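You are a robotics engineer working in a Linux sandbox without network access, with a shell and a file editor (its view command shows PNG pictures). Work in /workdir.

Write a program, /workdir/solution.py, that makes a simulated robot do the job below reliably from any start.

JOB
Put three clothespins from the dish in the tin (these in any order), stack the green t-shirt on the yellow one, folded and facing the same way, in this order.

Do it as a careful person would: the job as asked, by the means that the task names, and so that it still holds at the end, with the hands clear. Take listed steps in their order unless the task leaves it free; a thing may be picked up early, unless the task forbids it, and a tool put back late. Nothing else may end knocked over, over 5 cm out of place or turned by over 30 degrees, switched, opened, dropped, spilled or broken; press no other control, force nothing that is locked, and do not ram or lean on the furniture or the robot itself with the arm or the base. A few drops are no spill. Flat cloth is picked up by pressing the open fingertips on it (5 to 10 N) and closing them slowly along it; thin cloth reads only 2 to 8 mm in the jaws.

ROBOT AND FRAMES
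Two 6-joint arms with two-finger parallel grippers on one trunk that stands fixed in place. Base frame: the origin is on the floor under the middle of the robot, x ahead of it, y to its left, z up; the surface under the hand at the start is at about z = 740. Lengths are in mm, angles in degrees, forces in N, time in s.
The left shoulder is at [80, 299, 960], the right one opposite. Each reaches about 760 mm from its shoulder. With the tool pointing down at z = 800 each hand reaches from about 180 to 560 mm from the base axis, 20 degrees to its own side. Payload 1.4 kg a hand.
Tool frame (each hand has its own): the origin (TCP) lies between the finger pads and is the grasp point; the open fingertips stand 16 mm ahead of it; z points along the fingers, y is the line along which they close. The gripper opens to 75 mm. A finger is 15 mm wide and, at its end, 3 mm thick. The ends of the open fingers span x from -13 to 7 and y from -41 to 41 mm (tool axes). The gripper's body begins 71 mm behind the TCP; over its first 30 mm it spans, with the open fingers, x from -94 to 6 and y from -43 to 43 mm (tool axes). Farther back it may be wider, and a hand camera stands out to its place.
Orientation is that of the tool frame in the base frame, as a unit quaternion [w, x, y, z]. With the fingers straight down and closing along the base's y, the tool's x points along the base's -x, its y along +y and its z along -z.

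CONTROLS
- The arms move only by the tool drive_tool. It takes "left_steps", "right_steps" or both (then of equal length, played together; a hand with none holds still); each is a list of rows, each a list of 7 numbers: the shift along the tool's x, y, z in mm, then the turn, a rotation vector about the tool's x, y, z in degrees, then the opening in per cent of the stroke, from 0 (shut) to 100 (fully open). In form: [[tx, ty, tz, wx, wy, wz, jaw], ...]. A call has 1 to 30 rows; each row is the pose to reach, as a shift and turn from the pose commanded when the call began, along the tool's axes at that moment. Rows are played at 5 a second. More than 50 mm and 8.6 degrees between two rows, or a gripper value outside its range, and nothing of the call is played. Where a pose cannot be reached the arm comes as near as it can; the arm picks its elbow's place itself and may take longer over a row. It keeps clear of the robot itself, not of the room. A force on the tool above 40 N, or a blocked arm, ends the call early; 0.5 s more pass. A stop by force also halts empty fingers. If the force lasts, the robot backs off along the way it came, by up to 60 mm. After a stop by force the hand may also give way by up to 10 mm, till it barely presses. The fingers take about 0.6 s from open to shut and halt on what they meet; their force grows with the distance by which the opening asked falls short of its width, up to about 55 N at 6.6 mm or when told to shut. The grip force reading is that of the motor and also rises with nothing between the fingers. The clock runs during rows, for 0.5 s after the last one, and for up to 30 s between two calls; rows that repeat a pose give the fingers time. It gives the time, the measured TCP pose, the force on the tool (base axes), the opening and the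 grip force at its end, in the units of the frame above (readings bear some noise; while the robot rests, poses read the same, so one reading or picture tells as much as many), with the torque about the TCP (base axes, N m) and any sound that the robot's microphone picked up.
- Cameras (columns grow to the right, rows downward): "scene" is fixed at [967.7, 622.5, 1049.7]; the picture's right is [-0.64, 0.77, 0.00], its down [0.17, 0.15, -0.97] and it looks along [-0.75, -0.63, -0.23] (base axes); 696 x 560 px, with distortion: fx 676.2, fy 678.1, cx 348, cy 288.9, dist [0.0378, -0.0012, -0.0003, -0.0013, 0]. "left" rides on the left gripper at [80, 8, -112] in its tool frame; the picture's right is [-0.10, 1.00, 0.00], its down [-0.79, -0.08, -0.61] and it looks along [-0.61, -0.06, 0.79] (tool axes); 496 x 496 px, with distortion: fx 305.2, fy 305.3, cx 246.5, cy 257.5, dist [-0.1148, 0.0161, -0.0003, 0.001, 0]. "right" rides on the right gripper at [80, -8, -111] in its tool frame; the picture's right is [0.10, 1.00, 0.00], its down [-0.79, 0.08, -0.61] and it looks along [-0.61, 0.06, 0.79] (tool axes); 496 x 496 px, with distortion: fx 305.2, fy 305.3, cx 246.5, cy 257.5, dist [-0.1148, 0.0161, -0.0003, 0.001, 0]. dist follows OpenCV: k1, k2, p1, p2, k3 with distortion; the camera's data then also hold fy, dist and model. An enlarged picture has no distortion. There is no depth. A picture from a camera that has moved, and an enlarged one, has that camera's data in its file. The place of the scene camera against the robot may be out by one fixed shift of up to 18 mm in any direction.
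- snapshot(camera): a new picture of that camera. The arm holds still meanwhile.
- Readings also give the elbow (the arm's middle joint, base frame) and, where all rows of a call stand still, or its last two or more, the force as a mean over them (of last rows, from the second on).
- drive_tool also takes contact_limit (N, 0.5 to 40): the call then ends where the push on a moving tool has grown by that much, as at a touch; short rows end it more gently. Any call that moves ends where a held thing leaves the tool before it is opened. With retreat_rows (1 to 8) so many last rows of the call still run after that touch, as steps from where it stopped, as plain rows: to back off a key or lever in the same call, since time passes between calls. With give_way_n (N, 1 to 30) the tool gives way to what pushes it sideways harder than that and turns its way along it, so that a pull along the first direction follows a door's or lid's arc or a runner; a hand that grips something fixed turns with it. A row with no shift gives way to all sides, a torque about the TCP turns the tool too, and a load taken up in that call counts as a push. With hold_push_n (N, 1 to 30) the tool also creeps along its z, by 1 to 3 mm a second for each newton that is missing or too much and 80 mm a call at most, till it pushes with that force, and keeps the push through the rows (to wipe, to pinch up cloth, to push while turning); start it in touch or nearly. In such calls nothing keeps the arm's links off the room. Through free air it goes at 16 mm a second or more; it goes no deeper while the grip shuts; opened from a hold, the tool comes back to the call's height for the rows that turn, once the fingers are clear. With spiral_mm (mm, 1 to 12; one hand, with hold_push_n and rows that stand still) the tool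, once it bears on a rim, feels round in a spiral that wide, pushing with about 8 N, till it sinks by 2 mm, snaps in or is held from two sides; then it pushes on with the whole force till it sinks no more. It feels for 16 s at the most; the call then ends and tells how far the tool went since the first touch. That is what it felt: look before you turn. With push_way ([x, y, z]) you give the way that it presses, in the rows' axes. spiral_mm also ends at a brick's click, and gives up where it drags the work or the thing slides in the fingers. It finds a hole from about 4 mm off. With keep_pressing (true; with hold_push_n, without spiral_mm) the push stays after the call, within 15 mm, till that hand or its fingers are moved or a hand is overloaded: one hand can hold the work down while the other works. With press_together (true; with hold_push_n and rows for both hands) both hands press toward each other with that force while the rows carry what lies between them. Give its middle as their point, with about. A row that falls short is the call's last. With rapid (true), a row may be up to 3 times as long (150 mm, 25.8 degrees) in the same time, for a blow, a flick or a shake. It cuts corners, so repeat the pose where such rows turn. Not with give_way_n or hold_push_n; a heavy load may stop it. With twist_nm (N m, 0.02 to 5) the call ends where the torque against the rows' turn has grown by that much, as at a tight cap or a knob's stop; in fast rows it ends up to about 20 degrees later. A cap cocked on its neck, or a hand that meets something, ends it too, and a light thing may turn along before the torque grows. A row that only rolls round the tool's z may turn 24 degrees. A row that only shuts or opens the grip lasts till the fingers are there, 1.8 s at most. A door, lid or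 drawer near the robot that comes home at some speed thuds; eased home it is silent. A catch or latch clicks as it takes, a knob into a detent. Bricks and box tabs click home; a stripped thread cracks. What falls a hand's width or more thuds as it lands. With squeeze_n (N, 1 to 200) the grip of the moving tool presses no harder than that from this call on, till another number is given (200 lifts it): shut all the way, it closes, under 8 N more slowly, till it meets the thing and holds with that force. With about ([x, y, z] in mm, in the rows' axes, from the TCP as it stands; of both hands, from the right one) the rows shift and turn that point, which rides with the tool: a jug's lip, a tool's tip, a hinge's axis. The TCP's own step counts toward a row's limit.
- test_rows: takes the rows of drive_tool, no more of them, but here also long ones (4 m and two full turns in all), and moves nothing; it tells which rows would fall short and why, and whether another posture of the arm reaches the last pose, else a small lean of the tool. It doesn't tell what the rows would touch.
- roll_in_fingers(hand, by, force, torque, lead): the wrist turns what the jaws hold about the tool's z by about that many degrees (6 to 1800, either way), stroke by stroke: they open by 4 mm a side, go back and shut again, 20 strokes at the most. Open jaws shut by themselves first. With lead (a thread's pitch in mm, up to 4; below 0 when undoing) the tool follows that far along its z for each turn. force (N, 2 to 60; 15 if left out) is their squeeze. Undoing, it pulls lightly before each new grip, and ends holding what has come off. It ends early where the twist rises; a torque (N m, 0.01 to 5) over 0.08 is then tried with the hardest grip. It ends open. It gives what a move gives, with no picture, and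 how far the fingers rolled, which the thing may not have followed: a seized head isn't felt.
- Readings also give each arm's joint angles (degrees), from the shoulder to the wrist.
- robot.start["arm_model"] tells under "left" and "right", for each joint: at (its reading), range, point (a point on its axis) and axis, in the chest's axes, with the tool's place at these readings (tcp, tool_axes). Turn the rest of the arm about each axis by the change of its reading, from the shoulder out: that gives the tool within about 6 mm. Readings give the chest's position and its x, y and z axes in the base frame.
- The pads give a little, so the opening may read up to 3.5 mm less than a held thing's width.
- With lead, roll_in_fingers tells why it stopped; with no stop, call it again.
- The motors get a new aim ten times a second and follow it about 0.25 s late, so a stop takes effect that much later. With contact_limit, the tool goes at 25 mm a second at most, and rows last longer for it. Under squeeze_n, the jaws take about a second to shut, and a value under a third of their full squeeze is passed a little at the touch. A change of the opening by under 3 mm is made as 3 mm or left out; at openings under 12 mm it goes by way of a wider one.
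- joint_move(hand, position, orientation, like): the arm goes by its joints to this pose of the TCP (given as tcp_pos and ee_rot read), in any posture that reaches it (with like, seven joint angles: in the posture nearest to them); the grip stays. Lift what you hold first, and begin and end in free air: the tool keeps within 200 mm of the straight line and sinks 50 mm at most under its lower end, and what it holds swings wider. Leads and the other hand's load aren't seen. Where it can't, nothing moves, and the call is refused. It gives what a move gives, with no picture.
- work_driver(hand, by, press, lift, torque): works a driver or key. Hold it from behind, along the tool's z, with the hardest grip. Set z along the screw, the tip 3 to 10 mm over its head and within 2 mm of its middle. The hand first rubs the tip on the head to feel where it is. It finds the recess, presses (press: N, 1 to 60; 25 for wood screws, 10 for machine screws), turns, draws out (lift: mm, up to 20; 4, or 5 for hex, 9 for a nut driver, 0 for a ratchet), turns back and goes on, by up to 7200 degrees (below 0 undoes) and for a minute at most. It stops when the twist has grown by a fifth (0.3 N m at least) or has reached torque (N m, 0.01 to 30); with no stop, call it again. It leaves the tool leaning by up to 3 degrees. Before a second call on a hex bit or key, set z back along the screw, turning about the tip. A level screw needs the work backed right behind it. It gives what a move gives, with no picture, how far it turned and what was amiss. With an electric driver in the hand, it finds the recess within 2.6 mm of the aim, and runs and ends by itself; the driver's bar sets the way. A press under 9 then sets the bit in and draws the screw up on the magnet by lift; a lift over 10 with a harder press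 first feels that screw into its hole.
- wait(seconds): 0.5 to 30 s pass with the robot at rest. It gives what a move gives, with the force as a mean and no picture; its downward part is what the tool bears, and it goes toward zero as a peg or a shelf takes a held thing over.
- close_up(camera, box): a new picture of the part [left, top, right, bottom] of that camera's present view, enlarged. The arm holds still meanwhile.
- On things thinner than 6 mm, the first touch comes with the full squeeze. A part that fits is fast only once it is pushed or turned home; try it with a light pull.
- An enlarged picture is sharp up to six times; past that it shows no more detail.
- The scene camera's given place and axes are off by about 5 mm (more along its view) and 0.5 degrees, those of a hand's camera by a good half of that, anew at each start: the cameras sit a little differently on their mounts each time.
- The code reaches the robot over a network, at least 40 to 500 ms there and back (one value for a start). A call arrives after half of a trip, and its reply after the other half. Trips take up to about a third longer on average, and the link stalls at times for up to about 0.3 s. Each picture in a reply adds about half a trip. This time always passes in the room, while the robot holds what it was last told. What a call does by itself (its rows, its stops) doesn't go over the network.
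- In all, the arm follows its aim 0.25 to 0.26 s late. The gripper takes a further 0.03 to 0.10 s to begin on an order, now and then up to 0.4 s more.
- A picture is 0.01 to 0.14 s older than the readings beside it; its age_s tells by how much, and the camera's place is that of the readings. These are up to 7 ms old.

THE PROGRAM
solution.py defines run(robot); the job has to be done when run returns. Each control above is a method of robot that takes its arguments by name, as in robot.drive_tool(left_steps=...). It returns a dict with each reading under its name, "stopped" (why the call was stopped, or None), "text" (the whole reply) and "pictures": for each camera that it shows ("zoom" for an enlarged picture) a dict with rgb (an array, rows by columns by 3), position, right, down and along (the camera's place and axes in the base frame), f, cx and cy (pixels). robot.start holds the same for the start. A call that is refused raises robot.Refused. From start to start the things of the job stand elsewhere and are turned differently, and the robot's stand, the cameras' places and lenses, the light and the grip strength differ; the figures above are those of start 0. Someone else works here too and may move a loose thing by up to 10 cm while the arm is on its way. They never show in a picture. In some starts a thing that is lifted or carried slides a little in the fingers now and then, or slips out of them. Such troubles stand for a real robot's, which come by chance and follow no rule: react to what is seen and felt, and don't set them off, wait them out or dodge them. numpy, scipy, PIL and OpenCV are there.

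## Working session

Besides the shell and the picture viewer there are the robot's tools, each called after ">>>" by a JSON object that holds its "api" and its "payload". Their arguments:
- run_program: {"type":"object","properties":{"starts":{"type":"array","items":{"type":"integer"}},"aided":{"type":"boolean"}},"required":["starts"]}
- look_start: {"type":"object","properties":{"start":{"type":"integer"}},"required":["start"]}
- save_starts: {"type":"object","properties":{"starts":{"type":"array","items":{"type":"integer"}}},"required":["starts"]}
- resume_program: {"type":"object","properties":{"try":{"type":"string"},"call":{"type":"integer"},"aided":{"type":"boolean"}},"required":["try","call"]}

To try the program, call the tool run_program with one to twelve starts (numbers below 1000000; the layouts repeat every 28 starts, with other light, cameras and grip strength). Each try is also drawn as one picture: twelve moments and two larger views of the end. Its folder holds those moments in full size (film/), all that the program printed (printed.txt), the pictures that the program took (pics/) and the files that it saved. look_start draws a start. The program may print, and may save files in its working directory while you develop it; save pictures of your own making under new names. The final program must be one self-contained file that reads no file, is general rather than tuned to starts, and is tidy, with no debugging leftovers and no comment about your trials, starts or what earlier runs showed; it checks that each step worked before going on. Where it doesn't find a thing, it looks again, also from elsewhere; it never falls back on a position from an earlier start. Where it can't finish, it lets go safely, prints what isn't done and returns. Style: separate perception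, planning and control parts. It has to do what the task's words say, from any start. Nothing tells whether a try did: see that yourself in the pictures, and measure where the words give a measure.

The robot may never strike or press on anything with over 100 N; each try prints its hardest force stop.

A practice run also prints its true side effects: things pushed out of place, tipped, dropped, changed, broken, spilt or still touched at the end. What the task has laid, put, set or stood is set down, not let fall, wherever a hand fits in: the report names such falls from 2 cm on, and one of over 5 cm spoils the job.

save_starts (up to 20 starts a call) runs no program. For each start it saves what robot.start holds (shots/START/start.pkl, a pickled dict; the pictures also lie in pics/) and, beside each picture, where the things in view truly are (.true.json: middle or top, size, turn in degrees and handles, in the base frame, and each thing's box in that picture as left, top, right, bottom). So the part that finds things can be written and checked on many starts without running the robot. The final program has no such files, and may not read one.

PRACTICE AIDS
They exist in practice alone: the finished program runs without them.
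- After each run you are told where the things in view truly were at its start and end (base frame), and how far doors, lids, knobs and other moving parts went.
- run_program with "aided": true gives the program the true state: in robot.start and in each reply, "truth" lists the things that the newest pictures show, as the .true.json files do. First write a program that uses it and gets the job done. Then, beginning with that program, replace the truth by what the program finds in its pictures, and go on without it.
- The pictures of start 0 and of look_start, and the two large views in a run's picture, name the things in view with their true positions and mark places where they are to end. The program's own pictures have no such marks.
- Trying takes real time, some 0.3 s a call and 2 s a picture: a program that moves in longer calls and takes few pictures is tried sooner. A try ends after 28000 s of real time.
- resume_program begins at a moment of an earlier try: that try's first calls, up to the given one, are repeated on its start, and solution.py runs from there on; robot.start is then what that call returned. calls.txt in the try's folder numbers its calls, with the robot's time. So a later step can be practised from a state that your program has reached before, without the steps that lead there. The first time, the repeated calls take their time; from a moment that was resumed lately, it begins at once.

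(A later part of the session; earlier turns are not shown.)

```bash
cd /workdir && cat src/00_head.py src/40_plan.py
```

```text
"""Puts three clothespins in the tin, then spreads, folds and stacks the green t-shirt.

Parts: geometry, perception, planning, control, and the job's steps.
Lengths are in mm and angles in degrees, in the robot's base frame.
"""
from collections import namedtuple
from itertools import permutations, product

import cv2
import numpy as np
from scipy.ndimage import map_coordinates
from scipy.optimize import least_squares
from scipy.spatial.transform import Rotation

HANDS = ("left", "right")
OTHER = {"left": "right", "right": "left"}
SIDE = {"left": 1.0, "right": -1.0}
TABLE_Z = 740.0
TIP_AHEAD = 16.0        # fingertips ahead of the TCP
STROKE = 75.0           # widest opening of a gripper
UP = np.array([0.0, 0.0, 1.0])

Step = namedtuple("Step", "point axes opening")


class Failure(Exception):
    """A step that could not be done."""


# ----------------------------------------------------------------------------
# Planning: poses of the hands, and the place to spread the shirt
# ----------------------------------------------------------------------------

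# Place, lean and camera direction of the left and the right hand for surveying the table.
FIRST_VIEWPOINTS = ((((300, 170, 1060), 12, 0), ((300, -170, 1060), 12, 0)),
                    (((360, 330, 980), 0, -25), ((340, -330, 1000), 0, 0)),
                    (((400, 200, 930), 0, 35), ((380, -200, 950), 5, -45)),
                    (((380, 400, 1000), 10, -10), ((520, -330, 1070), 25, 0)),
                    (((300, 280, 1000), 20, 5), ((300, -60, 1040), 15, 30)))
MORE_VIEWPOINTS = ((((330, 460, 1020), 10, 0), ((330, -460, 1020), 10, 0)),
                   (((430, 140, 1040), 25, 20), ((430, -140, 1040), 25, -20)))


def looking(hand, point, lean=0.0, yaw=None):
    return Step(np.array(point, float), tool_axes(bearing(hand, point), lean, yaw), STROKE)


def holding(hand, point, lean, roll=0.0):
    """A shut hand that leans away from its arm's base."""
    return Step(np.array(point, float), tool_axes(bearing(hand, point), lean) @ turn("z", roll), 0.0)


def facing(hand, spot, z, distance, lean, swing=0.0):
    """A hand whose camera looks from the side at what hangs over a spot."""
    toward = bearing(hand, spot) - SIDE[hand] * swing
    axes = tool_axes(toward, lean)
    return Step(at_height(spot - heading(toward) * distance, z) - axes @ CAMERA, axes, STROKE)


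def tips_at(spot, z, axes, opening=0.0):
    return Step(at_height(spot, z) - TIP_AHEAD * axes[:, 2], axes, opening)


def resting_on(spot, z, axes, opening):
    """The fingertips over a spot, with their lowest corner at a height."""
    return tips_at(spot, z - 7 * min(axes[2, 0], 0) + abs(axes[2, 1]) * opening / 2, axes, opening)


def shifted(step, shift, opening=None):
    return Step(step.point + shift, step.axes, step.opening if opening is None else opening)


HOVER = 45.0


def hovering(step, height=HOVER):
    """The pose from which a hand looks at the place where it is going to pinch."""
    return shifted(step, UP * height - step.axes[:, 2] * 35)


def hand_points(step):
    """Points all over the outside of a gripper and its camera."""
    shares = np.linspace(0, 1, 9)[:, None, None]
    points = [(finger[:4] + shares * (finger[4:] - finger[:4])).reshape(-1, 3) for finger in gripper_parts(step.opening)[1:]]
    points.append([(x, y * half_width, z) for x in (-94, -44, 6) for y in (-1, 0, 1)
                   for z, half_width in ((-71, 43), (-101, 44), (-115, 54))])
    points.append(CAMERA + np.array([[x, y, z] for x in (-20, 20) for y in (-28, 28) for z in (-20, 20)]))
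    return np.concatenate(points) @ step.axes.T + step.point


def is_free(hand, step, boxes, margin=8.0):
    """Whether the arm can go down to a step without touching any of the boxes."""
    if not all(reachable(hand, step.point + rise * UP, step.axes, 2) for rise in (0, 30)):
        return False
    points = hand_points(step)
    return not any(np.any((box.distance(points) < margin) & (points[:, 2] < box.top + margin)) for box in boxes)


# Where a pinch is wanted, and how far it may move inward, turn and lean; the first lean is the best.
Wish = namedtuple("Wish", "start inward deepest opening yaw play leans z",
                  defaults=(sorted(range(-12, 52, 3), key=abs), TABLE_Z))
Pinch = namedtuple("Pinch", "step spot cost")


def plan_pinch(hand, wish, scene):
    """The pose with both fingertips level that comes nearest to a wish; None if there is none."""
    boxes = scene.obstacles(wish.z)
    choices = sorted((abs(off) + abs(lean - wish.leans[0]), wish.yaw + off, lean)
                     for off in range(-wish.play, wish.play + 1, 5) for lean in wish.leans)
    for depth in range(0, wish.deepest + 1, 4):
        spot = wish.start + wish.inward * depth
        for cost, toward, lean in choices:
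            step = resting_on(spot, wish.z, tool_axes(toward, lean), wish.opening)
            if is_free(hand, step, boxes) and clear_of_trunk(hovering(step).point, step.axes, 2):
                return Pinch(step, spot, cost + 4 * depth)
    return None


def at_tip(hand, shirt, tip, deepest):
    spot = shirt.inside(tip, 16)
    return Wish(spot, unit(spot - tip), deepest, 40.0, bearing(hand, spot), 45)


def helpful_holds(shirt, last):
    """The holds that bring the shirt nearer to lying flat and face down, best first, as a name and a tip for each hand.

    A shirt that hangs from a diagonal is laid as a triangle whose far tip is a sleeve. It is then laid by its
    sleeves, which spreads the hem, and at last by the hem. It ends face down only if each hand holds the side
    that is to lie on its side; else it is hung from a corner by the hand that should have that corner.
    """
    flat, misfit = fit_flat(shirt)
    body, body_misfit = fit_flat(shirt, 270, (-20, 0, 20))
    hem_is_spread = body_misfit < 8 and abs(body.yaw) < 35
    face = -1 if shirt.print_area() > (1500 if last == "sleeves" else 150) else 1
    if shirt.area > 110000 and misfit < 21 or shirt.area > 100000 and misfit < 30 and not hem_is_spread:
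        hem, sleeve = ({hand: flat.corner(shirt, part, face * SIDE[hand]) for hand in HANDS} for part in ("hem", "sleeve"))
    elif hem_is_spread:
        hem = {hand: body.corner(shirt, "hem", face * SIDE[hand]) for hand in HANDS}
        sleeve = {hand: shirt.tip(heading(115 * face * SIDE[hand])) for hand in HANDS}
    else:
        return triangle_holds(shirt, last)
    return ([("hem", hem)] * (last != "hem") + [("sleeves", sleeve)] * bool(sleeve["left"][1] > sleeve["right"][1] + 200)
            + [("diagonal", {hand: sleeve[hand], OTHER[hand]: hem[OTHER[hand]]}) for hand in HANDS]
            + [("corner", {hand: part[hand]}) for part in (sleeve, hem) for hand in HANDS])


def triangle_holds(shirt, last):
    """The holds for a triangle. A shallow one ends in a corner of the hem, a deep one in a sleeve.

    A deep one that shows the print has its sleeves on the right sides.
    """
    ends = {hand: shirt.tip(heading(115 * SIDE[hand])) for hand in HANDS}
    base = ends["left"] - ends["right"]
    away = -normal_of(unit(base))
    far = shirt.tip(away)
    depth = (far - ends["left"]) @ away
    if np.linalg.norm(base) < 350 or depth < 170:
        return []
    near, remote = sorted(HANDS, key=lambda hand: np.linalg.norm(ends[hand] - far))
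    holds = [("hem", {near: ends[near], remote: far})] * bool(depth < 243)
    if shirt.print_area() > 500 or last in ("corner", "diagonal"):
        return holds + [("sleeves", {remote: ends[remote], near: far})]
    return holds + [("corner", {remote: far}), ("corner", {near: ends[remote]})]


def arms_cross(tips):
    """Whether one hand would come under or beyond the other arm."""
    return tips["left"][1] < tips["right"][1] + 70 or any(
        np.linalg.norm(np.linspace(arm_base(hand), tips[hand]) - tips[OTHER[hand]], axis=1).min() < 210 for hand in HANDS)


def plan_hold(shirt, scene, last):
    """The name and the wishes of the best hold that the hands reach without crossing, or None."""
    for name, tips in helpful_holds(shirt, last):
        if len(tips) == 2 and arms_cross(tips):
            continue
        wishes = {hand: at_tip(hand, shirt, tip, {"hem": 20, "sleeves": 52}.get(name, 32)) for hand, tip in tips.items()}
        if all(plan_pinch(hand, wish, scene) for hand, wish in wishes.items()):
            return name, wishes
    return None


def plan_pick_up(shirt, scene, skip):
    """A hand's wish at one of the tips that stand out the most, or in the middle of a shirt that lies on the pile."""
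    if scene.pile.distance(shirt.middle) == 0:
        spot = (shirt.middle + scene.pile.middle) / 2
        return {"right": Wish(spot, unit(scene.pile.middle - spot), 20, 40.0, bearing("right", spot), 45)._replace(z=scene.pile.top + 4)}
    tips = []
    for tip in sorted((shirt.tip(way) for way in COMPASS), key=lambda tip: -np.linalg.norm(tip - shirt.middle)):
        if all(np.linalg.norm(tip - other) > 40 for other in tips):
            tips.append(tip)
    for deepest in (8, 100):
        plans = []
        for tip, hand in product(tips, HANDS):
            wish = at_tip(hand, shirt, tip, deepest)
            pinch = plan_pinch(hand, wish, scene)
            if pinch is not None:
                askew = abs(wrap(angle_of(tip - shirt.middle) - bearing(hand, tip)))
                plans.append((pinch.cost + max(askew - 90, 0) / 2 - np.linalg.norm(tip - shirt.middle), {hand: wish}))
        if plans:
            return sorted(plans, key=lambda plan: plan[0])[skip % len(plans)][1]
    raise Failure("no hand reaches the t-shirt")


def plan_pin_grip(pin, tin, others):
    """A hand and its plainest pose across a pin; close to other things it opens less, tilts, and grips off the middle."""
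    choices = product(range(0, 40, 2), (0, -14, 14), (0, -12, 12, -24, 24), (40.0, 29.0))
    for lean, tilt, along, opening in sorted(choices, key=lambda c: c[0] + 3 * abs(c[1]) + 2 * abs(c[2]) - 2 * c[3]):
        for hand in HANDS:
            toward = bearing(hand, pin.middle)
            for yaw in sorted((pin.yaw, pin.yaw + 180), key=lambda yaw: abs(wrap(yaw - toward))):
                axes = tool_axes(toward, lean, yaw) @ twist([tilt, 0, 0])
                step = resting_on(pin.place(along, 0), TABLE_Z + (2.0 if tilt else 5.5), axes, opening)
                if is_free(hand, step, [tin, *others], 0.5 if tilt else 3.0):
                    return hand, step
    if others:
        return plan_pin_grip(pin, tin, [])
    raise Failure("no hand reaches a clothespin")


def plan_pin_place(hand, tin, number):
    """The pose that sets a pin across the tin, beside the others."""
    spot = tin.place((-27, 27, 0)[number % 3], 0)
    toward = bearing(hand, spot)
    yaw = toward + wrap(tin.yaw + 90 - toward, 180)
    return tips_at(spot, TABLE_Z + 7 + 3 * (number >= 2), tool_axes(toward, 0, yaw))


def plan_bed(scene):
    """Where the spread shirt has the most room, with its collar at the table's near edge."""
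    def cost(flat):
        outline = flat.outline()
        lacking = [3 * (16 - scene.tin.distance(outline).min()), (16 - scene.dish.distance(outline).min()) / 2,
                   0.3 * (scene.lane()[0] + 20 - outline[:, 1].min()), 0.4 * (235 - flat.collar[0]), 7 * (flat.yaw - 8)]
        lacking += [np.linalg.norm(flat.place(SHIRT_LENGTH, SIDE[hand] * 60) - arm_base(hand)) - 675 for hand in HANDS]
        if scene.basket is not None:
            room = scene.basket.distance(outline).min()
            lacking += [0.8 * (80 - room), 3 * (48 - room)]
        return np.square(np.maximum(lacking, 0)).sum() + flat.yaw ** 2 / 2 + (flat.collar[1] - scene.lane_middle() / 2) ** 2 / 400

    right, left = scene.lane()
    return min((Flat(np.array([max(scene.calibration.near_edge(y) - 38, 195) + ahead, y]), yaw) for ahead in (0, 20, 40)
                for y in np.arange(right + 130, left - 200, 4) for yaw in range(-8, 15, 2)), key=cost)


def plan_hem_spot(scene):
    """Where the middle of the hem is set down so that both hands reach its corners well."""
    def cost(spot):
        corners = {hand: spot + [0, SIDE[hand] * 150] for hand in HANDS}
        lacking = [1.5 * (60 - scene.dish.distance(corners["left"])), (scene.lane()[0] + 40 - corners["right"][1]) / 2,
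                   corners["left"][1] - scene.lane()[1], (590 - spot[0]) / 2]
        lacking += [np.linalg.norm(corners[hand] - arm_base(hand)) - 600 for hand in HANDS]
        if scene.basket is not None:
            lacking.append(75 - scene.basket.distance(corners["right"]))
        return np.square(np.maximum(lacking, 0)).sum() + (spot[1] - scene.lane_middle()) ** 2 / 100

    return min((np.array(spot) for spot in product(range(520, 591, 10), np.arange(*scene.lane(), 10))), key=cost)


def plan_hem_down(scene, bed, gap):
    """The poses in which the hands let go of the hem's corners; a stretched arm droops, so they keep above the table."""
    ends = {}
    for hand in HANDS:
        spot = bed.place(410, SIDE[hand] * gap / 2)
        z = TABLE_Z + (20 if scene.dish.distance(spot) < 28 else 12)
        pinch = plan_pinch(hand, Wish(spot, -bed.axes()[0], 80, 30.0, bearing(hand, spot), 60, (35, 40, 30, 45, 50, 25), z), scene)
        if pinch is None:
            raise Failure("there is no room to lay the t-shirt out")
        ends[hand] = pinch.step._replace(opening=0.0)
    return ends


FOLD_LEANS = (29, 26, 23, 20, 16, 12)


def hold_fold(middle, z, yaw, gap):
    """Both hands at the corners of a packet's fold, leaning toward each other."""
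    return {hand: tips_at(middle + heading(yaw + 90) * SIDE[hand] * gap / 2, z, tool_axes(yaw - SIDE[hand] * 90, FOLD_LEANS[0]))
            for hand in HANDS}


def plan_lay_on_pile(pile, gap, length):
    """The way of the hands that sets a hanging packet's collar on the pile's far end and draws its fold to the near end."""
    hang, near_end = length - 14, PILE_MIDDLE - length / 2 + 22
    return [hold_fold(pile.place(near_end + ahead, 0), pile.top + height, pile.yaw, gap) for ahead, height in (
        (hang, hang + 55), (hang, hang + 14), (hang - 24, hang - 22), (hang * 0.45, hang * 0.53), (25, 42), (0, 14))]


def plan_pile_shift(pile, gap, length):
    """The shift toward the lane that brings the pile within the reach of both hands."""
    for distance in range(0, 260, 5):
        shift = heading(93) * distance
        try:
            for steps in plan_lay_on_pile(pile._replace(middle=pile.middle + shift), gap, length):
                for hand, step in steps.items():
                    within_reach(hand, step.point, step.axes)
        except Failure:
            continue
        return shift
    raise Failure("the pile is out of reach")
```

```bash
cd /workdir && cat src/50_control.py src/55_skills.py
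```

```text
# ----------------------------------------------------------------------------
# Control
# ----------------------------------------------------------------------------

STILL = 3   # rows of rest before a picture


class Arms:
    """Moves the hands along routes of steps and keeps the newest readings."""

    ROW_SHIFT, ROW_TURN, MOST_ROWS, ROWS_A_SECOND = 49.0, 8.4, 30, 5

    def __init__(self, robot):
        self.robot, self.readings = robot, robot.start
        self.aim = {hand: Step(*self.pose(hand), self.opening(hand)) for hand in HANDS}
        self.mount = {hand: self._camera_in_tool(hand, robot.start["pictures"][hand]) for hand in HANDS}
        self.swaying = set()    # hands that were seen to be slow in coming to rest
        self.stopped = set()    # hands whose aim is known only roughly since a stop

    def pose(self, hand):
        w, x, y, z = self.readings[hand + "_ee_rot"]
        return np.array(self.readings[hand + "_tcp_pos"], float), Rotation.from_quat([x, y, z, w]).as_matrix()

    def point(self, hand):
        return self.pose(hand)[0]

    def opening(self, hand):
        return float(self.readings[hand + "_grip_width"])

    def _camera_in_tool(self, hand, picture):
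        point, axes = self.pose(hand)
        return (np.array(picture["position"], float) - point) @ axes

    def view(self, hand):
        """A picture of a hand's camera, taken when that arm has come to rest."""
        if hand in self.swaying:
            self.readings = self.robot.wait(seconds=0.8)
        picture = self.robot.snapshot(camera=hand)["pictures"][hand]
        if hand not in self.swaying and np.linalg.norm(self._camera_in_tool(hand, picture) - self.mount[hand]) > 1.4:
            self.swaying.add(hand)
            return self.view(hand)
        if hand in self.stopped and self.aim[hand].opening > 0:
            self.stopped.remove(hand)
            self.aim[hand] = Step(*self.pose(hand), self.aim[hand].opening)
        return View(hand, picture, *self.pose(hand), self.readings[hand + "_joint angles"], self.opening(hand))

    def step(self, hand, shift=(0, 0, 0), opening=None):
        """The hand's present aim, shifted or with another opening."""
        aim = self.aim[hand]
        return Step(aim.point + shift, aim.axes, aim.opening if opening is None else opening)

    def move(self, routes, speed=240.0, rest=0, **options):
        """Follows a route of steps with each hand, in time with one another."""
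        rows = [{hand: self.aim[hand] for hand in routes}]
        for leg in zip(*routes.values()):
            goals = {hand: self._settled(hand, step) for hand, step in zip(routes, leg)}
            for row in self._between(rows[-1], goals, min(speed / self.ROWS_A_SECOND, self.ROW_SHIFT)):
                row = {hand: self._settled(hand, step) for hand, step in row.items()}
                rows += self._between(rows[-1], row, self.ROW_SHIFT)
        rows = rows[1:] + rows[-1:] * rest
        for first in range(0, len(rows), self.MOST_ROWS):
            self._play(rows[first:first + self.MOST_ROWS], options)

    @staticmethod
    def _settled(hand, step):
        return step._replace(axes=within_reach(hand, step.point, step.axes))

    def _between(self, starts, goals, stride):
        turns = {hand: tilt_and_roll(hand, starts[hand], goals[hand]) for hand in goals}
        count = int(np.ceil(max(max(np.linalg.norm(goals[hand].point - starts[hand].point) / stride,
                                    np.linalg.norm(turns[hand]) / self.ROW_TURN, 1.0) for hand in goals) - 1e-6))
        return [{hand: Step(start.point + share * (goals[hand].point - start.point),
                            start.axes @ twist(share * turns[hand] * [1, 1, 0]) @ turn("z", share * turns[hand][2]),
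                            start.opening + share * (goals[hand].opening - start.opening))
                 for hand, start in starts.items()} for share in np.arange(1, count + 1) / count]

    def _play(self, rows, options):
        steps = {}
        for hand in rows[0]:
            aim = self.aim[hand]
            steps[hand + "_steps"] = [
                [*((row[hand].point - aim.point) @ aim.axes).tolist(), *twist_between(aim.axes, row[hand].axes).tolist(),
                 float(np.clip(100 * row[hand].opening / STROKE, 0, 100))] for row in rows]
        self.readings = self.robot.drive_tool(**steps, **options)
        trouble = self.readings["stopped"] or next((key for key in self.readings if "out of reach" in key), None)
        if not trouble:
            self.aim.update(rows[-1])
            return
        for hand in HANDS:
            shut = self.aim[hand].opening == 0 and self.opening(hand) < 26
            self.aim[hand] = Step(*self.pose(hand), 0.0 if shut else self.opening(hand))
        self.stopped.update(HANDS)
        raise Failure(f"a move was stopped: {trouble}")


class Worker:
    """The skills that the job is made of: looking, pinching, carrying and laying cloth."""

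    LEAST_CLOTH = 0.8       # the thinnest grip that holds cloth

    def __init__(self, robot):
        self.arms = Arms(robot)
        self.troubles = (Failure, robot.Refused)
        self.scene = None

    # Looking

    def survey(self):
        """Looks over the table with both hands, from more places if something is not found."""
        views = [self.arms.view(hand) for hand in HANDS]
        for viewpoints in (FIRST_VIEWPOINTS, MORE_VIEWPOINTS):
            for pair in viewpoints:
                self.arms.move({hand: [looking(hand, *pose)] for hand, pose in zip(HANDS, pair)}, rest=STILL)
                views += [self.arms.view(hand) for hand in HANDS]
            self.scene = Scene(views)
            if not self.scene.missing():
                return
        raise Failure("not found: " + ", ".join(self.scene.missing()))

    def view(self, hand):
        return self.scene.calibration.apply(self.arms.view(hand))

    def view_from(self, hand, point, lean=0.0, yaw=None):
        self.arms.move({hand: [looking(hand, point, lean, yaw)]}, rest=STILL)
        return self.scene.calibration.refine([self.arms.view(hand)])[0]

    def look_at_shirt(self, z=TABLE_Z + 5):
        """The shirt's silhouette, from over the lane and, where part of it is out of view, from further aside."""
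        views = []
        for apart in (135, 300):
            for x, height, lean in ((290, 1060, 8), (480, 1050, 22)):
                self.arms.move({hand: [looking(hand, (x, self.scene.lane_middle() + SIDE[hand] * apart, height), lean, 0)]
                                for hand in HANDS}, rest=STILL)
                views += [self.arms.view(hand) for hand in HANDS]
            shirt = find_shirt(self.scene.calibration.refine(views, z), z)
            if shirt is not None and not (grown(shirt.mask, 3) & shirt.unseen).any():
                break
        if shirt is None:
            raise Failure("the green t-shirt is not to be seen")
        return shirt

    # Moving

    def level(self, hand, step):
        """The step to command so that the tool is truly turned as the step says."""
        joints = joint_angles(hand, step.point, step.axes)
        if joints is None:
            return step
        error = step.axes @ turn("z", SIDE[hand] * joints[-1]) @ self.scene.calibration.error[hand][:3]
        return step._replace(axes=twist(error).T @ step.axes)

    def aside(self, hand):
        return looking(hand, (300, SIDE[hand] * max(SIDE[hand] * self.scene.lane_middle() + 400, 385), 1000))

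    def make_room(self, working):
        for hand in HANDS:
            if hand not in working and np.linalg.norm(self.arms.aim[hand].point - self.aside(hand).point) > 5:
                self.arms.move({hand: [self.aside(hand)]})

    def holders(self):
        return [hand for hand in HANDS if self.arms.aim[hand].opening == 0 and self.arms.opening(hand) > self.LEAST_CLOTH]

    def carry(self, routes, **options):
        """Moves, and makes sure that nothing has slipped out of a hand."""
        before = self.holders()
        self.arms.move(routes, **options)
        if set(before) - set(self.holders()):
            raise Failure("the t-shirt slipped out of a hand")

    def carry_both(self, pairs, **options):
        self.carry({hand: [pair[hand] for pair in pairs] for hand in HANDS}, **options)

    def set_down(self, pairs, speed):
        """Carries the cloth down with both hands; to meet something just short of the end is no trouble."""
        try:
            self.carry_both(pairs, speed=speed)
        except Failure:
            if any(np.linalg.norm(self.arms.point(hand) - step.point) > 25 for hand, step in pairs[-1].items()):
                raise

    def shut(self, routes):
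        """Plays closing rows; cloth that gives way in the jaws may stop them, and then they are finished."""
        try:
            self.arms.move(routes)
        except Failure:
            self.arms.move({hand: [self.arms.step(hand, UP * dz, 0.0) for dz in (-3, 0, -3, 0)] for hand in routes})

    # Cloth on the table

    def pinch(self, wishes, shirt, thickness=4.0):
        """Pinches up the cloth with each hand, aimed by a look from close above, and gives the places.

        A hand that catches no cloth tries once more, further in.
        """
        pinches = {hand: plan_pinch(hand, wish, self.scene) for hand, wish in wishes.items()}
        if None in pinches.values():
            raise Failure("a hand does not reach its place on the t-shirt")
        self.make_room(wishes)
        for further, heights in ((0, (115, HOVER)), (12, (HOVER,))):
            empty, goals = [hand for hand in wishes if hand not in self.holders()], {}
            self.arms.move({hand: [hovering(self.level(hand, pinches[hand].step), height) for height in heights]
                            for hand in empty}, rest=STILL)
            for hand in empty:
                wish = wishes[hand]
                *shift, sag = shirt.shift_in(self.view(hand), wish.start, wish.z + thickness)
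                wish = wish._replace(start=wish.start + shift + wish.inward * further)
                pinches[hand] = plan_pinch(hand, wish, self.scene) or pinches[hand]
                goals[hand] = shifted(self.level(hand, pinches[hand].step), UP * max(0.8 * sag - 4, 0))
            self.press_and_close(goals, further / 4)
            if set(wishes) <= set(self.holders()):
                return {hand: pinch.spot for hand, pinch in pinches.items()}
        raise Failure("a pinch caught no cloth")

    def press_and_close(self, goals, harder):
        """Presses the open fingertips on the cloth and closes them along it; a stretched arm is softer and is aimed deeper."""
        arms, routes = self.arms, {}
        depth = {hand: np.interp(np.linalg.norm(goal.point[:2] - arm_base(hand)), (230, 480), (0.5, 5.5)) + harder
                 for hand, goal in goals.items()}
        try:
            arms.move({hand: [shifted(goal, UP * height) for height in (42, 24, 8, -depth[hand])] for hand, goal in goals.items()})
        except Failure:
            if any(arms.point(hand)[2] > goal.point[2] + 20 for hand, goal in goals.items()):
                raise
        for hand, goal in goals.items():
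            ease = UP * np.clip(arms.point(hand)[2] - arms.aim[hand].point[2] - max(depth[hand], 3), -4, 20)
            rub = goal.axes[:, 0] * [1.3, 1.3, 0]
            routes[hand] = [arms.step(hand, ease + rub * (-1) ** k, goal.opening * max(1 - k / 3, 0)) for k in range(1, 6)]
            routes[hand].append(arms.step(hand, ease + UP * 12, 0.0))
        self.shut(routes)

    def let_go(self, sweeps, opening=30.0):
        """Opens each hand a little, sweeps it off the cloth and draws it up and back."""
        arms, routes = self.arms, {}
        for hand, sweep in sweeps.items():
            sweep, back = at_height(sweep, 0), arms.aim[hand].axes[:, 2] * [-1, -1, 0]
            sweep[0] = max(sweep[0], min(TRUNK_FRONT + 35 - arms.aim[hand].point[0], -5))
            routes[hand] = [arms.step(hand, shift, opening) for shift in (
                unit(sweep) * 3, unit(sweep) * 6, sweep * 0.6 + UP, sweep + UP * 2,
                sweep * 1.1 + UP * 32, sweep / 2 + UP * 170 + back * 90)]
        arms.move(routes)

    def fold_over(self, shifts, rise, end, sweep, opening, last_axes=None):
        """Carries the pinched cloth over in an arc and lets go."""
        routes = {}
        for hand, shift in shifts.items():
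            start = self.arms.aim[hand]
            tips = start.point + TIP_AHEAD * start.axes[:, 2]
            turning = np.zeros(3) if last_axes is None else twist_between(start.axes, last_axes[hand])
            routes[hand] = []
            for phase in np.linspace(0, np.pi, 8)[1:]:
                share = (1 - np.cos(phase)) / 4 + phase / np.pi / 2
                height = rise * np.linalg.norm(shift) / 2 * np.sin(phase) + end * share
                routes[hand].append(tips_at(tips[:2] + shift * share, tips[2] + height, start.axes @ twist(turning * share)))
        self.carry(routes, speed=170)
        self.let_go({hand: unit(shift) * sweep for hand, shift in shifts.items()}, opening)

    def push_pile(self, shift):
        """Slides the pile sideways with the open fingers of the right hand."""
        hand, box = "right", self.scene.pile
        way = box.axes()[1] * np.sign(shift @ box.axes()[1])
        start = box.middle - way * (box.size[1] / 2 + 7)
        stops = (start - way * 35, start + shift)
        poses = (tool_axes(angle_of(-way), lean) for lean in range(-8, 40, 2))
        axes = next((axes for axes in poses if all(is_free(hand, tips_at(stop, TABLE_Z + 8, axes), []) for stop in stops)), None)
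        if axes is None:
            raise Failure("the pile is out of reach")

        def at(spot, height):
            return self.level(hand, tips_at(spot, TABLE_Z + height, axes, STROKE))

        self.make_room([hand])
        self.arms.move({hand: [at(stops[0], 190), at(stops[0], 60)]})
        self.arms.move({hand: [at(stops[0], 8), at(start - way * 5, 8), at(stops[1], 8)]}, speed=70, rest=1)
        self.arms.move({hand: [at(stops[1] - way * 25, 10), at(stops[1] - way * 30, 190)]})
        self.scene.pile = box._replace(middle=box.middle + shift)

    # Cloth in the air

    def abreast(self, middle, z, gap, lean, roll=0.0, yaw=0.0):
        """Steps for both shut hands, side by side; roll turns them toward each other."""
        return {hand: holding(hand, at_height(middle + heading(yaw + 90) * SIDE[hand] * gap / 2, z), lean, SIDE[hand] * roll)
                for hand in HANDS}

    def carry_abreast(self, stations, **options):
        self.carry_both([self.abreast(*station) for station in stations], **options)

    def lift(self, middle, gap):
        """Raises both pinches clear of the table and brings the hands abreast."""
        goals = self.abreast(middle, 1000, gap, 30)
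        ways = {hand: at_height(goals[hand].point - self.arms.aim[hand].point, 0) for hand in HANDS}
        self.carry({hand: [self.arms.step(hand, way * 0.03 + UP * 45), self.arms.step(hand, way * 0.3 + UP * 110), goals[hand]]
                    for hand, way in ways.items()})

    def stretch(self, middle, z, gap, lean, roll=0.0):
        """Draws the hands apart till the cloth holds them back; gives the gap at which it is just taut."""
        while gap < 560:
            self.carry_abreast([(middle, z, gap, lean, roll)])
            reached = self.arms.point("left")[1] - self.arms.point("right")[1]
            if gap - reached > 8.5:
                return reached - min(gap - reached, 16) / 3
            gap += 24
        raise Failure("the t-shirt does not come taut")

    def hanging_spot(self, hand):
        return np.array([450.0, np.clip(self.scene.lane_middle(), -50, 50) + 70 * SIDE[hand]])

    def hang_up(self, hand, wish, shirt):
        """Lifts the shirt by one pinch, with the hand rolled so that the cloth hangs free of it."""
        inward = at_height(shirt.middle - self.pinch({hand: wish}, shirt)[hand], 0)
        roll = np.clip(-angle_of(inward @ self.arms.aim[hand].axes), -108, 108)
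        spot, length = self.hanging_spot(hand), 300 if shirt.area < 60000 else 440
        self.carry({hand: [self.arms.step(hand, inward * 0.4 + UP * 150),
                           holding(hand, at_height((shirt.middle + spot) / 2, 850 + length * 0.7), 45, roll / 2),
                           holding(hand, at_height(spot, 980 + length), 80, roll)]})

    def find_lowest(self, holder):
        """Brings the hanging shirt's end before the free hand's camera; gives its height."""
        hand, spot = OTHER[holder], self.hanging_spot(holder)
        self.carry({hand: [facing(hand, spot, 1000, 330, 65)]}, rest=STILL)
        for _ in range(3):
            low = lowest_height(self.view(hand), self.arms.point(holder))
            if low is not None and low < 1090:
                height = np.clip(low, 915, 1030)
                if height != low:
                    self.carry({holder: [self.arms.step(holder, UP * (height - low))]}, speed=160, rest=2)
                return height
            self.carry({holder: [self.arms.step(holder, -UP * 100)]}, speed=160, rest=3)
        raise Failure("no t-shirt is seen to hang from the hand")

    def take_lowest(self, holder):
        """Takes the hanging shirt's lowest corner with the free hand; gives the distance between the hands."""
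        hand, spot, height = OTHER[holder], self.hanging_spot(holder), self.find_lowest(holder)
        for further in (0, 10, 20):
            views = []
            for swing in (-35, 28, 0):
                self.carry({hand: [facing(hand, spot, height, 280, 75, swing)]}, rest=STILL)
                views.append(self.view(hand))
            corner = lowest_corner(views, self.arms.point(holder), height, 24 + further)
            if corner is None:
                continue
            grip = self.level(hand, Step(corner, tool_axes(bearing(hand, corner), 98), STROKE))
            ahead = grip.axes[:, 2]
            grip = shifted(grip, ahead * further / 2)
            self.carry({hand: [shifted(grip, ahead * -90), shifted(grip, ahead * 4)]}, speed=130, rest=1)
            self.shut({hand: [shifted(grip, ahead * (6, 4)[k % 2], opening) for k, opening in enumerate((50, 25, 0, 0, 0))]})
            if hand in self.holders():
                return np.linalg.norm(self.arms.point(holder) - corner)
            self.carry({hand: [shifted(grip, ahead * distance) for distance in (-4, -10, -100)]})
        raise Failure("the t-shirt's lowest corner was not caught")

    def lay_toward(self, gap, depth, near, far=None, roll=0.0):
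        """Sets the hanging shirt's end down at a far spot of the lane and draws the hands toward the robot."""
        right, left = np.add(self.scene.lane(), (40, -55))
        narrow = min(gap, left - right)
        y = np.clip(0 if far is None else far[1], right + narrow / 2, left - narrow / 2)
        far_x, far_y = (near + depth + 20, y) if far is None else far
        stations = [(far_x + 30, depth + 100, 80, 0), (far_x + 25, depth + 45, 75, 0), (far_x, depth, 70, 0),
                    (near + 110, 145, 30, 0.35), (near + 30, 75, 10, 0.9), (near, 32, 0, 1)]
        self.set_down([self.abreast(np.array([x, far_y + (y - far_y) * done]), TABLE_Z + height, gap + (narrow - gap) * done,
                                    lean, roll * (1 - done / 2)) for x, height, lean, done in stations], 200)
        self.let_go({hand: (-10, 0) for hand in HANDS}, 36.0)

    def lay_away(self, gap, bed):
        """Sets the collar of a shirt that hangs by its hem on its bed and draws the hands away from the robot."""
        along, ends = at_height(bed.axes()[0], 0), plan_hem_down(self.scene, bed, gap)
        pairs = [self.abreast(bed.place(ahead, 0), TABLE_Z + height, gap, lean, 0, bed.yaw)
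                 for ahead, height, lean in ((20, 440, 45), (30, 380, 40))]
        pairs += [{hand: shifted(end, UP * above - along * short) for hand, end in ends.items()}
                  for short, above in ((190, 172), (55, 34), (0, 0))]
        self.set_down(pairs, 200)
        self.let_go({hand: along[:2] * 7 for hand in HANDS})

    def recover(self):
        """Frees the hands after a trouble; where setting down fails too, each hand opens and rises by itself."""
        for _ in range(2):
            try:
                return self.put_down()
            except self.troubles as trouble:
                print(f"Could not set down: {trouble}.")
        for hand in HANDS:
            try:
                self.arms.move({hand: [self.arms.step(hand, UP * 3, 50), self.aside(hand)]}, speed=120)
            except self.troubles as trouble:
                print(f"The {hand} hand is not clear: {trouble}.")

    def put_down(self):
        """Sets down whatever the hands hold, in the lane, and lifts them."""
        arms, holders = self.arms, self.holders()
        for hand in set(HANDS) - set(holders):
            arms.move({hand: [arms.step(hand, UP * 3, 40), arms.step(hand, UP * max(960 - arms.aim[hand].point[2], 6), 40)]})
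        if not holders:
            return
        self.make_room(holders)
        if any(arms.aim[hand].point[2] > TABLE_Z + 50 for hand in holders):
            middle = np.array([470.0, self.scene.lane_middle()])
            high = max(1000.0, *(arms.aim[hand].point[2] for hand in holders))
            stations = [self.abreast(middle, z, 200 * (len(holders) - 1), lean) for z, lean in ((high, 50), (TABLE_Z + 80, 10))]
            arms.move({hand: [station[hand] for station in stations] for hand in holders}, speed=180)
        self.let_go({hand: (-10, 0) for hand in holders}, 50.0)
```

```bash
cd /workdir && cat src/35_things.py exp/dev.py
```

```text
# ----------------------------------------------------------------------------
# Perception: tin, dish, pins, pile and basket
# ----------------------------------------------------------------------------

TIN = Box(None, None, (127.0, 107.0), TABLE_Z + 45)
DISH = Box(None, None, (168.0, 108.0), TABLE_Z + 8)
PIN = Box(None, None, (78.0, 18.0), TABLE_Z + 20)
PILE = Box(None, None, (203.0, 178.0), TABLE_Z + 42)    # from the fold to the shoulders
PILE_MIDDLE, PILE_SIZE = 10.0, (229.0, 189.0)           # of the whole pile, along from the middle of that box
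BASKET = Box(None, None, (324.0, 254.0), TABLE_Z + 100)
WORKTOP = ((220, -620), (680, 620))


def edge_field(view, z, image, where):
    """Strength and doubled direction of an image's edges, as complex numbers on the grid."""
    layers = cv2.GaussianBlur(from_above(view, np.dstack([where, image]), z), (0, 0), 0.6)
    slope = np.gradient(layers[..., 1:], axis=0) + 1j * np.gradient(layers[..., 1:], axis=1)
    strength = np.sqrt((np.abs(slope) ** 2).sum(-1)) + 1e-6
    return (slope ** 2).sum(-1) / strength / (strength + 0.08) * shrunk(layers[..., 0] > 0.99, 1)


def fit_outline(field, shape, region):
    """The box whose sides run along the most edges, and the mean strength of these."""
    length, width = shape.size
    along, across = (np.linspace(-0.4 * size, 0.4 * size, int(size / 2)) for size in shape.size)
    sides = np.array([(s * length / 2, t, 1) for s in (-1, 1) for t in across]
                     + [(t, s * width / 2, -1) for s in (-1, 1) for t in along])
    reach = int(np.hypot(length, width) / 2 / CELL) + 1
    allowed = np.all((GRID >= region[0]) & (GRID <= region[1]), axis=-1)
    window = tuple(slice(max(cells.min() - reach, 0), cells.max() + reach) for cells in np.nonzero(allowed))
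    field = cv2.GaussianBlur(np.dstack([field.real, field.imag])[window].astype(np.float32), (0, 0), 1.0)

    def best_place(yaw):
        kernel = np.zeros((2 * reach + 1,) * 2, np.float32)
        cells = np.round(sides[:, :2] @ [heading(yaw), heading(yaw + 90)] / CELL).astype(int) + reach
        np.add.at(kernel, tuple(cells.T), sides[:, 2] / len(sides))
        facing = cv2.transform(field, heading(2 * yaw)[None])
        scores = cv2.filter2D(facing, -1, kernel, borderType=cv2.BORDER_CONSTANT) * allowed[window]
        return float(scores.max()), yaw, int(scores.argmax())

    _, yaw, _ = max(best_place(yaw) for yaw in range(0, 180, 4))
    fit, yaw, cell = max(best_place(yaw + more) for more in np.arange(-3, 3.1, 0.75))
    return shape._replace(middle=GRID[window].reshape(-1, 2)[cell], yaw=wrap(yaw, 180)), fit


def find_container(views, shape, region, least_fit):
    """An open, plain-coloured container, by the edges that the views show at the height of its rim."""
    field = 0
    for view in views:
        coloured = sum(view.mask(colour) for colour in ("green", "red", "yellow", "blue"))
        plain = view.clear & ~grown(shrunk(coloured, 1), 3)
        field = field + edge_field(view, shape.top - 1, np.log(view.rgb + 8.0), plain)
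    box, fit = fit_outline(field, shape, region)
    return box if fit > least_fit else None


def find_slab(views, colour, shape, region, least_fit):
    """A flat, oblong thing, by the outline of its colour."""
    z = TABLE_Z + 0.78 * (shape.top - TABLE_Z)
    field = sum(edge_field(view, z, cv2.blur(np.float32(view.mask(colour)), (3, 3)), view.clear) for view in views)
    box, fit = fit_outline(field, shape, region)
    return box if fit > least_fit else None


def around(point, distance):
    return np.asarray(point)[:2] - distance, np.asarray(point)[:2] + distance


def find_pins(view):
    """The clothespins that a view shows whole."""
    pins, hidden, cloth = [], grown(~view.clear, 2), grown(view.mask("green"), 3)
    for blob in blobs(shrunk(grown(view.mask("red"), 1), 1), 40):
        flat = view.hit(view.rays(outline_of(blob)), PIN.top - 7).astype(np.float32)
        middle, size, _ = cv2.minAreaRect(flat)
        if (not (66 < max(size) < 240 and min(size) > 12 and 200 < middle[0] < 760)
                or (blob & hidden).any() or cloth[grown(blob, 2) & ~blob].mean() > 0.4):
            continue
        if max(size) < 100 and min(size) < 46:
            moments = cv2.moments(flat)
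            yaw = angle_of([moments["mu20"] - moments["mu02"], 2 * moments["mu11"]]) / 2
            pins.append(PIN._replace(middle=np.array(middle), yaw=yaw))
        else:
            pins += touching_pins(GRID[from_above(view, blob, PIN.top - 7) > 0.5])
    return pins


def touching_pins(cells):
    """The pins that make up one red patch, the one that lies the most apart first."""
    def fit(pin):
        distance = pin.distance(cells)
        return (distance == 0).sum() - 0.3 * ((distance > 0) & (distance < 6)).sum()

    pins = []
    while 150 < len(cells) < 1500 and len(pins) < 3:
        pins.append(max((PIN._replace(middle=cell, yaw=yaw) for cell in cells[::5] for yaw in range(0, 180, 6)), key=fit))
        cells = cells[pins[-1].distance(cells) > 4]
    return pins


def pins_inside(view, tin):
    """How many pins' worth of red a view from above shows in the tin; a pin covers about 0.6 of its box."""
    red = from_above(view, view.mask("red"), PIN.top - 4)
    return float(red[tin.distance(GRID) == 0].sum()) * CELL ** 2 / (0.6 * np.prod(PIN.size))


def shape_fault(shirt, yaw):
    """What is not neat about the folded shirt itself, or None."""
    box = min((shirt.box(yaw + more) for more in range(-10, 11)), key=lambda box: np.prod(box.size))
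    if np.abs(box.size - np.array(PILE_SIZE)).max() > 24:
        return "the green t-shirt is not folded to the pile's size"
    if shirt.jutting(box.yaw) > 14 or shirt.area < 0.8 * np.prod(box.size):
        return "the green t-shirt is not square"
    if shirt.print_area() < 2000 or abs(box.local(GRID[shirt.emblem].mean(0))[1]) > 20:
        return "the green t-shirt's front does not show in the middle"
    return None


def edge_error(shirt, pile, views):
    """How far the folded shirt's edges lie from the pile's at the most, as it was found and as it still shows."""
    box = shirt.box(pile.yaw)
    offset, excess = pile.local(box.middle) - [PILE_MIDDLE, 0], box.size - np.array(PILE_SIZE)
    (yellow,), _ = vote(views, lambda view: [view.mask("yellow")], pile.top - 4)
    bare = box.distance(GRID[shrunk(yellow > 0.6, 3) & (pile.distance(GRID) < 120)])
    return max((np.abs(offset) + np.abs(excess) / 2).max(), np.percentile(bare, 90) if len(bare) > 100 else 0)


class Scene:
    """Where the things stand on the table."""

    def __init__(self, views):
        self.calibration = Calibration(views)
        self.tin = find_container(views, TIN, WORKTOP, 1.0)
        self.dish = find_slab(views, "blue", DISH, WORKTOP, 0.4)
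        self.pile = find_slab(views, "yellow", PILE, WORKTOP, 0.3)
        behind = ((560 if self.pile is None else self.pile.middle[0] + 266, -640), (920, 640))
        self.basket = find_container(views, BASKET, behind, 0.3)

    def missing(self):
        return [name for name in ("tin", "dish", "pile") if getattr(self, name) is None]

    def obstacles(self, z=TABLE_Z):
        """What fingers at some height keep off: the things, with some room round them, and the drop at the table's edge."""
        pile = self.pile._replace(middle=self.pile.place(PILE_MIDDLE, 0), size=np.add(PILE_SIZE, (0, 3)))
        tin = self.tin._replace(size=np.add(self.tin.size, 8), top=self.tin.top + 6)
        basket = self.basket and self.basket._replace(size=np.add(self.basket.size, 12), top=self.basket.top + 6)
        near, _, yaw = self.calibration.table
        drop = Box([near, 0] - heading(yaw) * 204, yaw, (400, 1600), TABLE_Z)
        return [box for box in (tin, self.dish, pile, basket, drop) if box is not None and box.top >= z]

    def lane(self):
        """The right and the left bound of the free table between pile and tin."""
        return self.pile.corners()[:, 1].max() + 10, self.tin.corners()[:, 1].min() - 5

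    def lane_middle(self):
        return float(np.mean(self.lane()))




# ---- development harness ----
import pickle, time, builtins, traceback, sys
np.set_printoptions(precision=1, suppress=True, linewidth=200)
CAP = [900]
_LOG = open('log.txt', 'w'); _R = [None]; _N = [0]
def log(*a): builtins.print(*a, file=_LOG, flush=True)
def print(*a): log('PRINT', *a); builtins.print(f'[{_R[0].n}]', *a)
def who(k=2): return sys._getframe(k).f_code.co_name
def tr():
    t = _R[0].truth.get('green t-shirt')
    return t and {k: t.get(k) for k in ('own_corners', 'neck', 'lies_open', 'top_z')}
class Recorder:
    def __init__(s, robot):
        s.robot, s.start, s.Refused, s.calls, s.last = robot, robot.start, robot.Refused, [], robot.start
        s.truth = {t['name']: t for t in robot.start.get('truth', [])}; s.t0 = time.time(); s.n = 0
        pickle.dump({k: v for k, v in robot.start.items() if k != 'pictures'}, open('start.pkl', 'wb'))
    def __getattr__(s, name):
        def call(**kw):
            if s.last['time_s'] - s.start['time_s'] > CAP[0]: raise RuntimeError('time cap')
            try: rep = getattr(s.robot, name)(**kw)
            except s.Refused as e: log('REFUSED', name, e); raise
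            s.n += 1
            for t in rep.get('truth', []): s.truth[t['name']] = t
            if 'left_tcp_pos' in rep:
                s.last = rep; st = [f.name for f in traceback.extract_stack() if f.name not in ('move', '_play', 'call', 'carry', 'carry_abreast', 'carry_both', 'set_down', 'wrapped')][-2:]
                log(f"#{s.n} t={rep['time_s']} real={time.time()-s.t0:.0f} {'/'.join(st)} r{max([len(v) for k, v in kw.items() if k.endswith('_steps')] + [0])}",
                    *[f"{h[0].upper()} {np.array(rep[h+'_tcp_pos']).round()} w{rep[h+'_grip_width']} F{np.linalg.norm(rep[h+'_wrist_force']):.0f}" for h in HANDS if h + '_steps' in kw], rep['stopped'] or '')
            s.calls.append((name, kw, {k: v for k, v in rep.items() if k != 'pictures'},
                            {c: {k: v for k, v in p.items() if k != 'rgb'} for c, p in rep.get('pictures', {}).items()}))
            return rep
        return call
    def dump(s): pickle.dump(s.calls, open('log.pkl', 'wb'))
def ortho(views, z=745):
    acc, wt = 0, 0
    for v in views:
        L = from_above(v, np.dstack([cv2.distanceTransform(v.clear.astype(np.uint8), cv2.DIST_L2, 3).clip(0, 25) / 25, v.rgb]), z)
        w = L[..., 0] * np.exp(-np.linalg.norm(GRID - v.position[:2], axis=-1) / 25.)
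        acc = acc + L[..., 1:] * w[..., None]; wt = wt + w
    return np.ascontiguousarray((acc / np.maximum(wt, 1e-30)[..., None])[..., ::-1].astype(np.uint8))
def after(owner, name, hook):
    old = owner[name] if isinstance(owner, dict) else getattr(owner, name)
    def wrapped(*a, **k):
        r = old(*a, **k)
        try: hook(r, *a, **k)
        except Exception: log('hook', name, traceback.format_exc()[-400:])
        return r
    owner.__setitem__(name, wrapped) if isinstance(owner, dict) else setattr(owner, name, wrapped)
_TOP = {}
def _save_top(): cv2.imwrite(_TOP['file'], _TOP['im'][::-1, ::-1][60:380, _TOP['c'] - 160:_TOP['c'] + 160])
def _mark(p, c=(0, 255, 255)):
    if _TOP: cv2.drawMarker(_TOP['im'], tuple(int(x) for x in grid_cells(np.array(p)[:2])), c, cv2.MARKER_CROSS, 8, 1); _save_top()
def _on_shirt(sil, views, z):
    if sil is None: return log('LOOK none')
    tag = [f.name for f in traceback.extract_stack() if f.name not in ('wrapped', 'look_at_shirt', 'look_at_stack', '_on_shirt')][-1]
    _N[0] += 1; im = ortho(views, z); t = tr()
    cv2.polylines(im, [grid_cells(sil.outline).astype(np.int32)], True, (255, 255, 255), 1)
    if t and t['own_corners']:
        for p, c in zip(t['own_corners'] + [t['neck']], [(255, 0, 0), (255, 200, 0), (0, 0, 255), (255, 0, 255), (0, 0, 0)]):
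            cv2.circle(im, tuple(int(c) for c in grid_cells(np.array(p[:2]))), 3, c, 1)
    _TOP.update(im=im, file=f'top{_N[0]:02d}_{tag}.jpg', c=int(np.clip(660 - grid_cells(sil.middle)[0], 160, 500))); _save_top()
    pickle.dump(dict(mask=np.packbits(sil.mask), emblem=np.packbits(sil.emblem), unseen=np.packbits(sil.unseen), truth=t, n=_R[0].n), open(f'top{_N[0]:02d}_{tag}.pkl', 'wb'))
    log('LOOK', _N[0], tag, 'call', _R[0].n, 'area', round(sil.area), 'middle', sil.middle, 'emblem', sil.emblem.sum() * 4, t)
def _on_flat(r, shirt, start=0, yaws=()):
    log('FLAT', start, len(yaws), r[0].collar, round(r[0].yaw), round(r[1], 1))
def _on_corner(p, views, holder, height, depth):
    ims = []; log('CORNER', p, 'holder', holder, tr())
    for v in views:
        im = np.ascontiguousarray(v.rgb[..., ::-1]); m = shirt_masks(v)[0]; im[m & ~shrunk(m, 1)] = 255
        if p is not None: cv2.circle(im, tuple(int(c) for c in v.pixels(p)), 6, (0, 0, 255), 2)
        ims.append(cv2.resize(im[::-1, ::-1], (330, 330), interpolation=cv2.INTER_AREA))
    _N[0] += 1; cv2.imwrite(f'air{_N[0]:02d}.jpg', np.hstack(ims))
_SCENE = []
def peek(tag, p, half=170, cam='scene'):
    r = _R[0]
    if cam == 'scene':
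        if not _SCENE: _SCENE.append(r.snapshot(camera='scene')['pictures']['scene'])
        c = _SCENE[0]
    else: c = r.snapshot(camera=cam)['pictures'][cam]
    l = (np.array(p, float) - c['position']) @ np.column_stack([c['right'], c['down'], c['along']]); H, W = c['rgb'].shape[:2]
    q = l[:2] / l[2]; q = q * (1 + c['dist'][0] * q @ q)
    u, v = q * c['f'] + [c['cx'], c['cy']]; rad = min(half / l[2] * c['f'], W / 2 - 2)
    u, v = np.clip(u, rad, W - rad), np.clip(v, rad * .75, H - rad * .75)
    im = r.close_up(camera=cam, box=[int(u - rad), int(v - .75 * rad), int(u + rad), int(v + .75 * rad)])['pictures']['zoom']['rgb']
    _N[0] += 1; cv2.imwrite(f'z{_N[0]:02d}_{tag}.jpg', im[..., ::-1] if cam == 'scene' else im[::-1, ::-1, ::-1])
def final_views(job):
    a = job.arms; pile = job.scene.pile
    for k, (dx, dy, z, lean, yaw) in enumerate([(-60, 0, 1010, 0, 0), (0, 200, 900, 30, -90)]):
        a.move({'right': [Step(at_height(pile.place(dx, dy), z), tool_axes(pile.yaw + yaw, lean), STROKE)]}, rest=1)
        peek(f'pile{k}', at_height(pile.middle, 795), 175, 'right')
    log('FINAL', _R[0].truth.get('green t-shirt'), _R[0].truth.get('folded yellow t-shirt'))
def variant(k):
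    log('VARIANT', ShirtJob.SIDE_FOLD, ShirtJob.HEM_SHORT, __import__('os').getcwd())
def _on_shape(r, shirt, yaw):
    box = min((shirt.box(yaw + more) for more in range(-10, 11)), key=lambda box: np.prod(box.size))
    log('SHAPE', r, box.size, 'turn', round(box.yaw - yaw), 'jut', round(shirt.jutting(box.yaw), 1), 'fill', round(shirt.area / np.prod(box.size), 2), 'print', shirt.print_area(), box.local(GRID[shirt.emblem].mean(0)))
def _on_edge(r, shirt, pile, views):
    box = shirt.box(pile.yaw); log('EDGE', round(r, 1), pile.local(box.middle) - [PILE_MIDDLE, 0], box.size, 'pile', pile.middle, pile.yaw)
def instrument():
    G = globals()
    after(G, 'find_shirt', _on_shirt); after(G, 'fit_flat', _on_flat); after(G, 'lowest_corner', _on_corner)
    after(G, 'lowest_height', lambda r, v, h: log('LOW', r, h))
    after(G, 'plan_bed', lambda r, s: log('BED', r))
    after(G, 'find_pins', lambda r, v: log('PINS', [(p.middle, round(p.yaw)) for p in r], [(t['centre'], t['yaw']) for t in _R[0].calls[-1][2].get('truth', []) if t['name'] == 'clothespin']))
    after(G, 'pins_inside', lambda r, v, t: log('INSIDE', round(r, 2)))
    after(G, 'fit_outline', lambda r, *a: log('FIT', r[0].size, r[0].middle, r[0].yaw, round(r[1], 2)))
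    after(Worker, 'survey', lambda r, w: (log('CAL', w.scene.calibration.error, w.scene.calibration.table, 'lane', w.scene.lane(), _R[0].truth), pickle.dump(
        dict({n: getattr(w.scene, n) and tuple(getattr(w.scene, n)) for n in ('tin', 'dish', 'pile', 'basket')}, table=w.scene.calibration.table, error=w.scene.calibration.error, colour=w.scene.calibration.table_colour), open('scene.pkl', 'wb'))))
    after(Worker, 'stretch', lambda r, *a: log('TAUT', round(r), tr()))
    after(Worker, 'take_lowest', lambda r, *a: log('LENGTH', round(r)))
    def on_shift(r, sil, v, spot, z):
        im = np.ascontiguousarray(v.rgb[..., ::-1]); near = sil.outline[np.linalg.norm(sil.outline - spot, axis=1) < 90][::3]
        for d, c in ((0, (255, 0, 0)), (r, (255, 255, 255))):
            for p in v.pixels(np.column_stack([near, np.full(len(near), z)]) + d): cv2.circle(im, tuple(int(x) for x in p), 1, c, -1)
        cv2.drawMarker(im, tuple(int(x) for x in v.pixels(at_height(spot, z) + r)), (0, 255, 255), cv2.MARKER_CROSS, 10, 1)
        cv2.imwrite(f'hov{_R[0].n:03d}.jpg', im[::-1, ::-1][130:, 60:-60]); log('HOVER', v.hand, spot, r)
    after(Silhouette, 'shift_in', on_shift)
    old = Worker.press_and_close
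    def wrapped(self, goals, harder):
        for h, g in goals.items(): p = (g.point + 16 * g.axes[:, 2])[:2]; _mark(p); log('PINCH', h, p, round(np.degrees(np.arccos(-g.axes[2, 2]))), harder)
        return old(self, goals, harder)
    Worker.press_and_close = wrapped
    after(G, 'plan_hold', lambda r, *a: log('HOLD', r and r[0]))
    after(G, 'shape_fault', _on_shape); after(G, 'edge_error', _on_edge); after(G, 'find_neck', lambda r, s, f: log('NECK', round(r), tr() and round((tr()['neck'][:2] - f.collar) @ f.axes()[1])))
    after(G, 'plan_pile_shift', lambda r, p, g, L: log('SHIFT', r, p.middle, p.yaw, g, L, _R[0].truth.get('folded yellow t-shirt')))
    def on_carry(r, w, routes, **k):
        if 'turn_onto_pile' in [f.name for f in traceback.extract_stack()] and w.arms.point('left')[2] > 950:
            peek('hang', (w.arms.point('left') + w.arms.point('right')) / 2 - [0, 0, 110], 200)
    after(Worker, 'carry', on_carry)
    after(Worker, 'survey', lambda r, w: log('SWAY', w.arms.swaying)); after(ShirtJob, 'check_stack', lambda r, j: log('CHECK', r, 'SWAY', j.arms.swaying))
    variant(int(__import__('os').getcwd().split('start')[-1].split('_')[0]))
    after(ShirtJob, 'check_stack', lambda r, j, *a: final_views(j))
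_run = run
def run(robot):
    rec = _R[0] = Recorder(robot); instrument()
    try: globals().get('go', _run)(rec)
    except Exception: log(traceback.format_exc()); builtins.print(traceback.format_exc()[-300:])
    finally: rec.dump()
```

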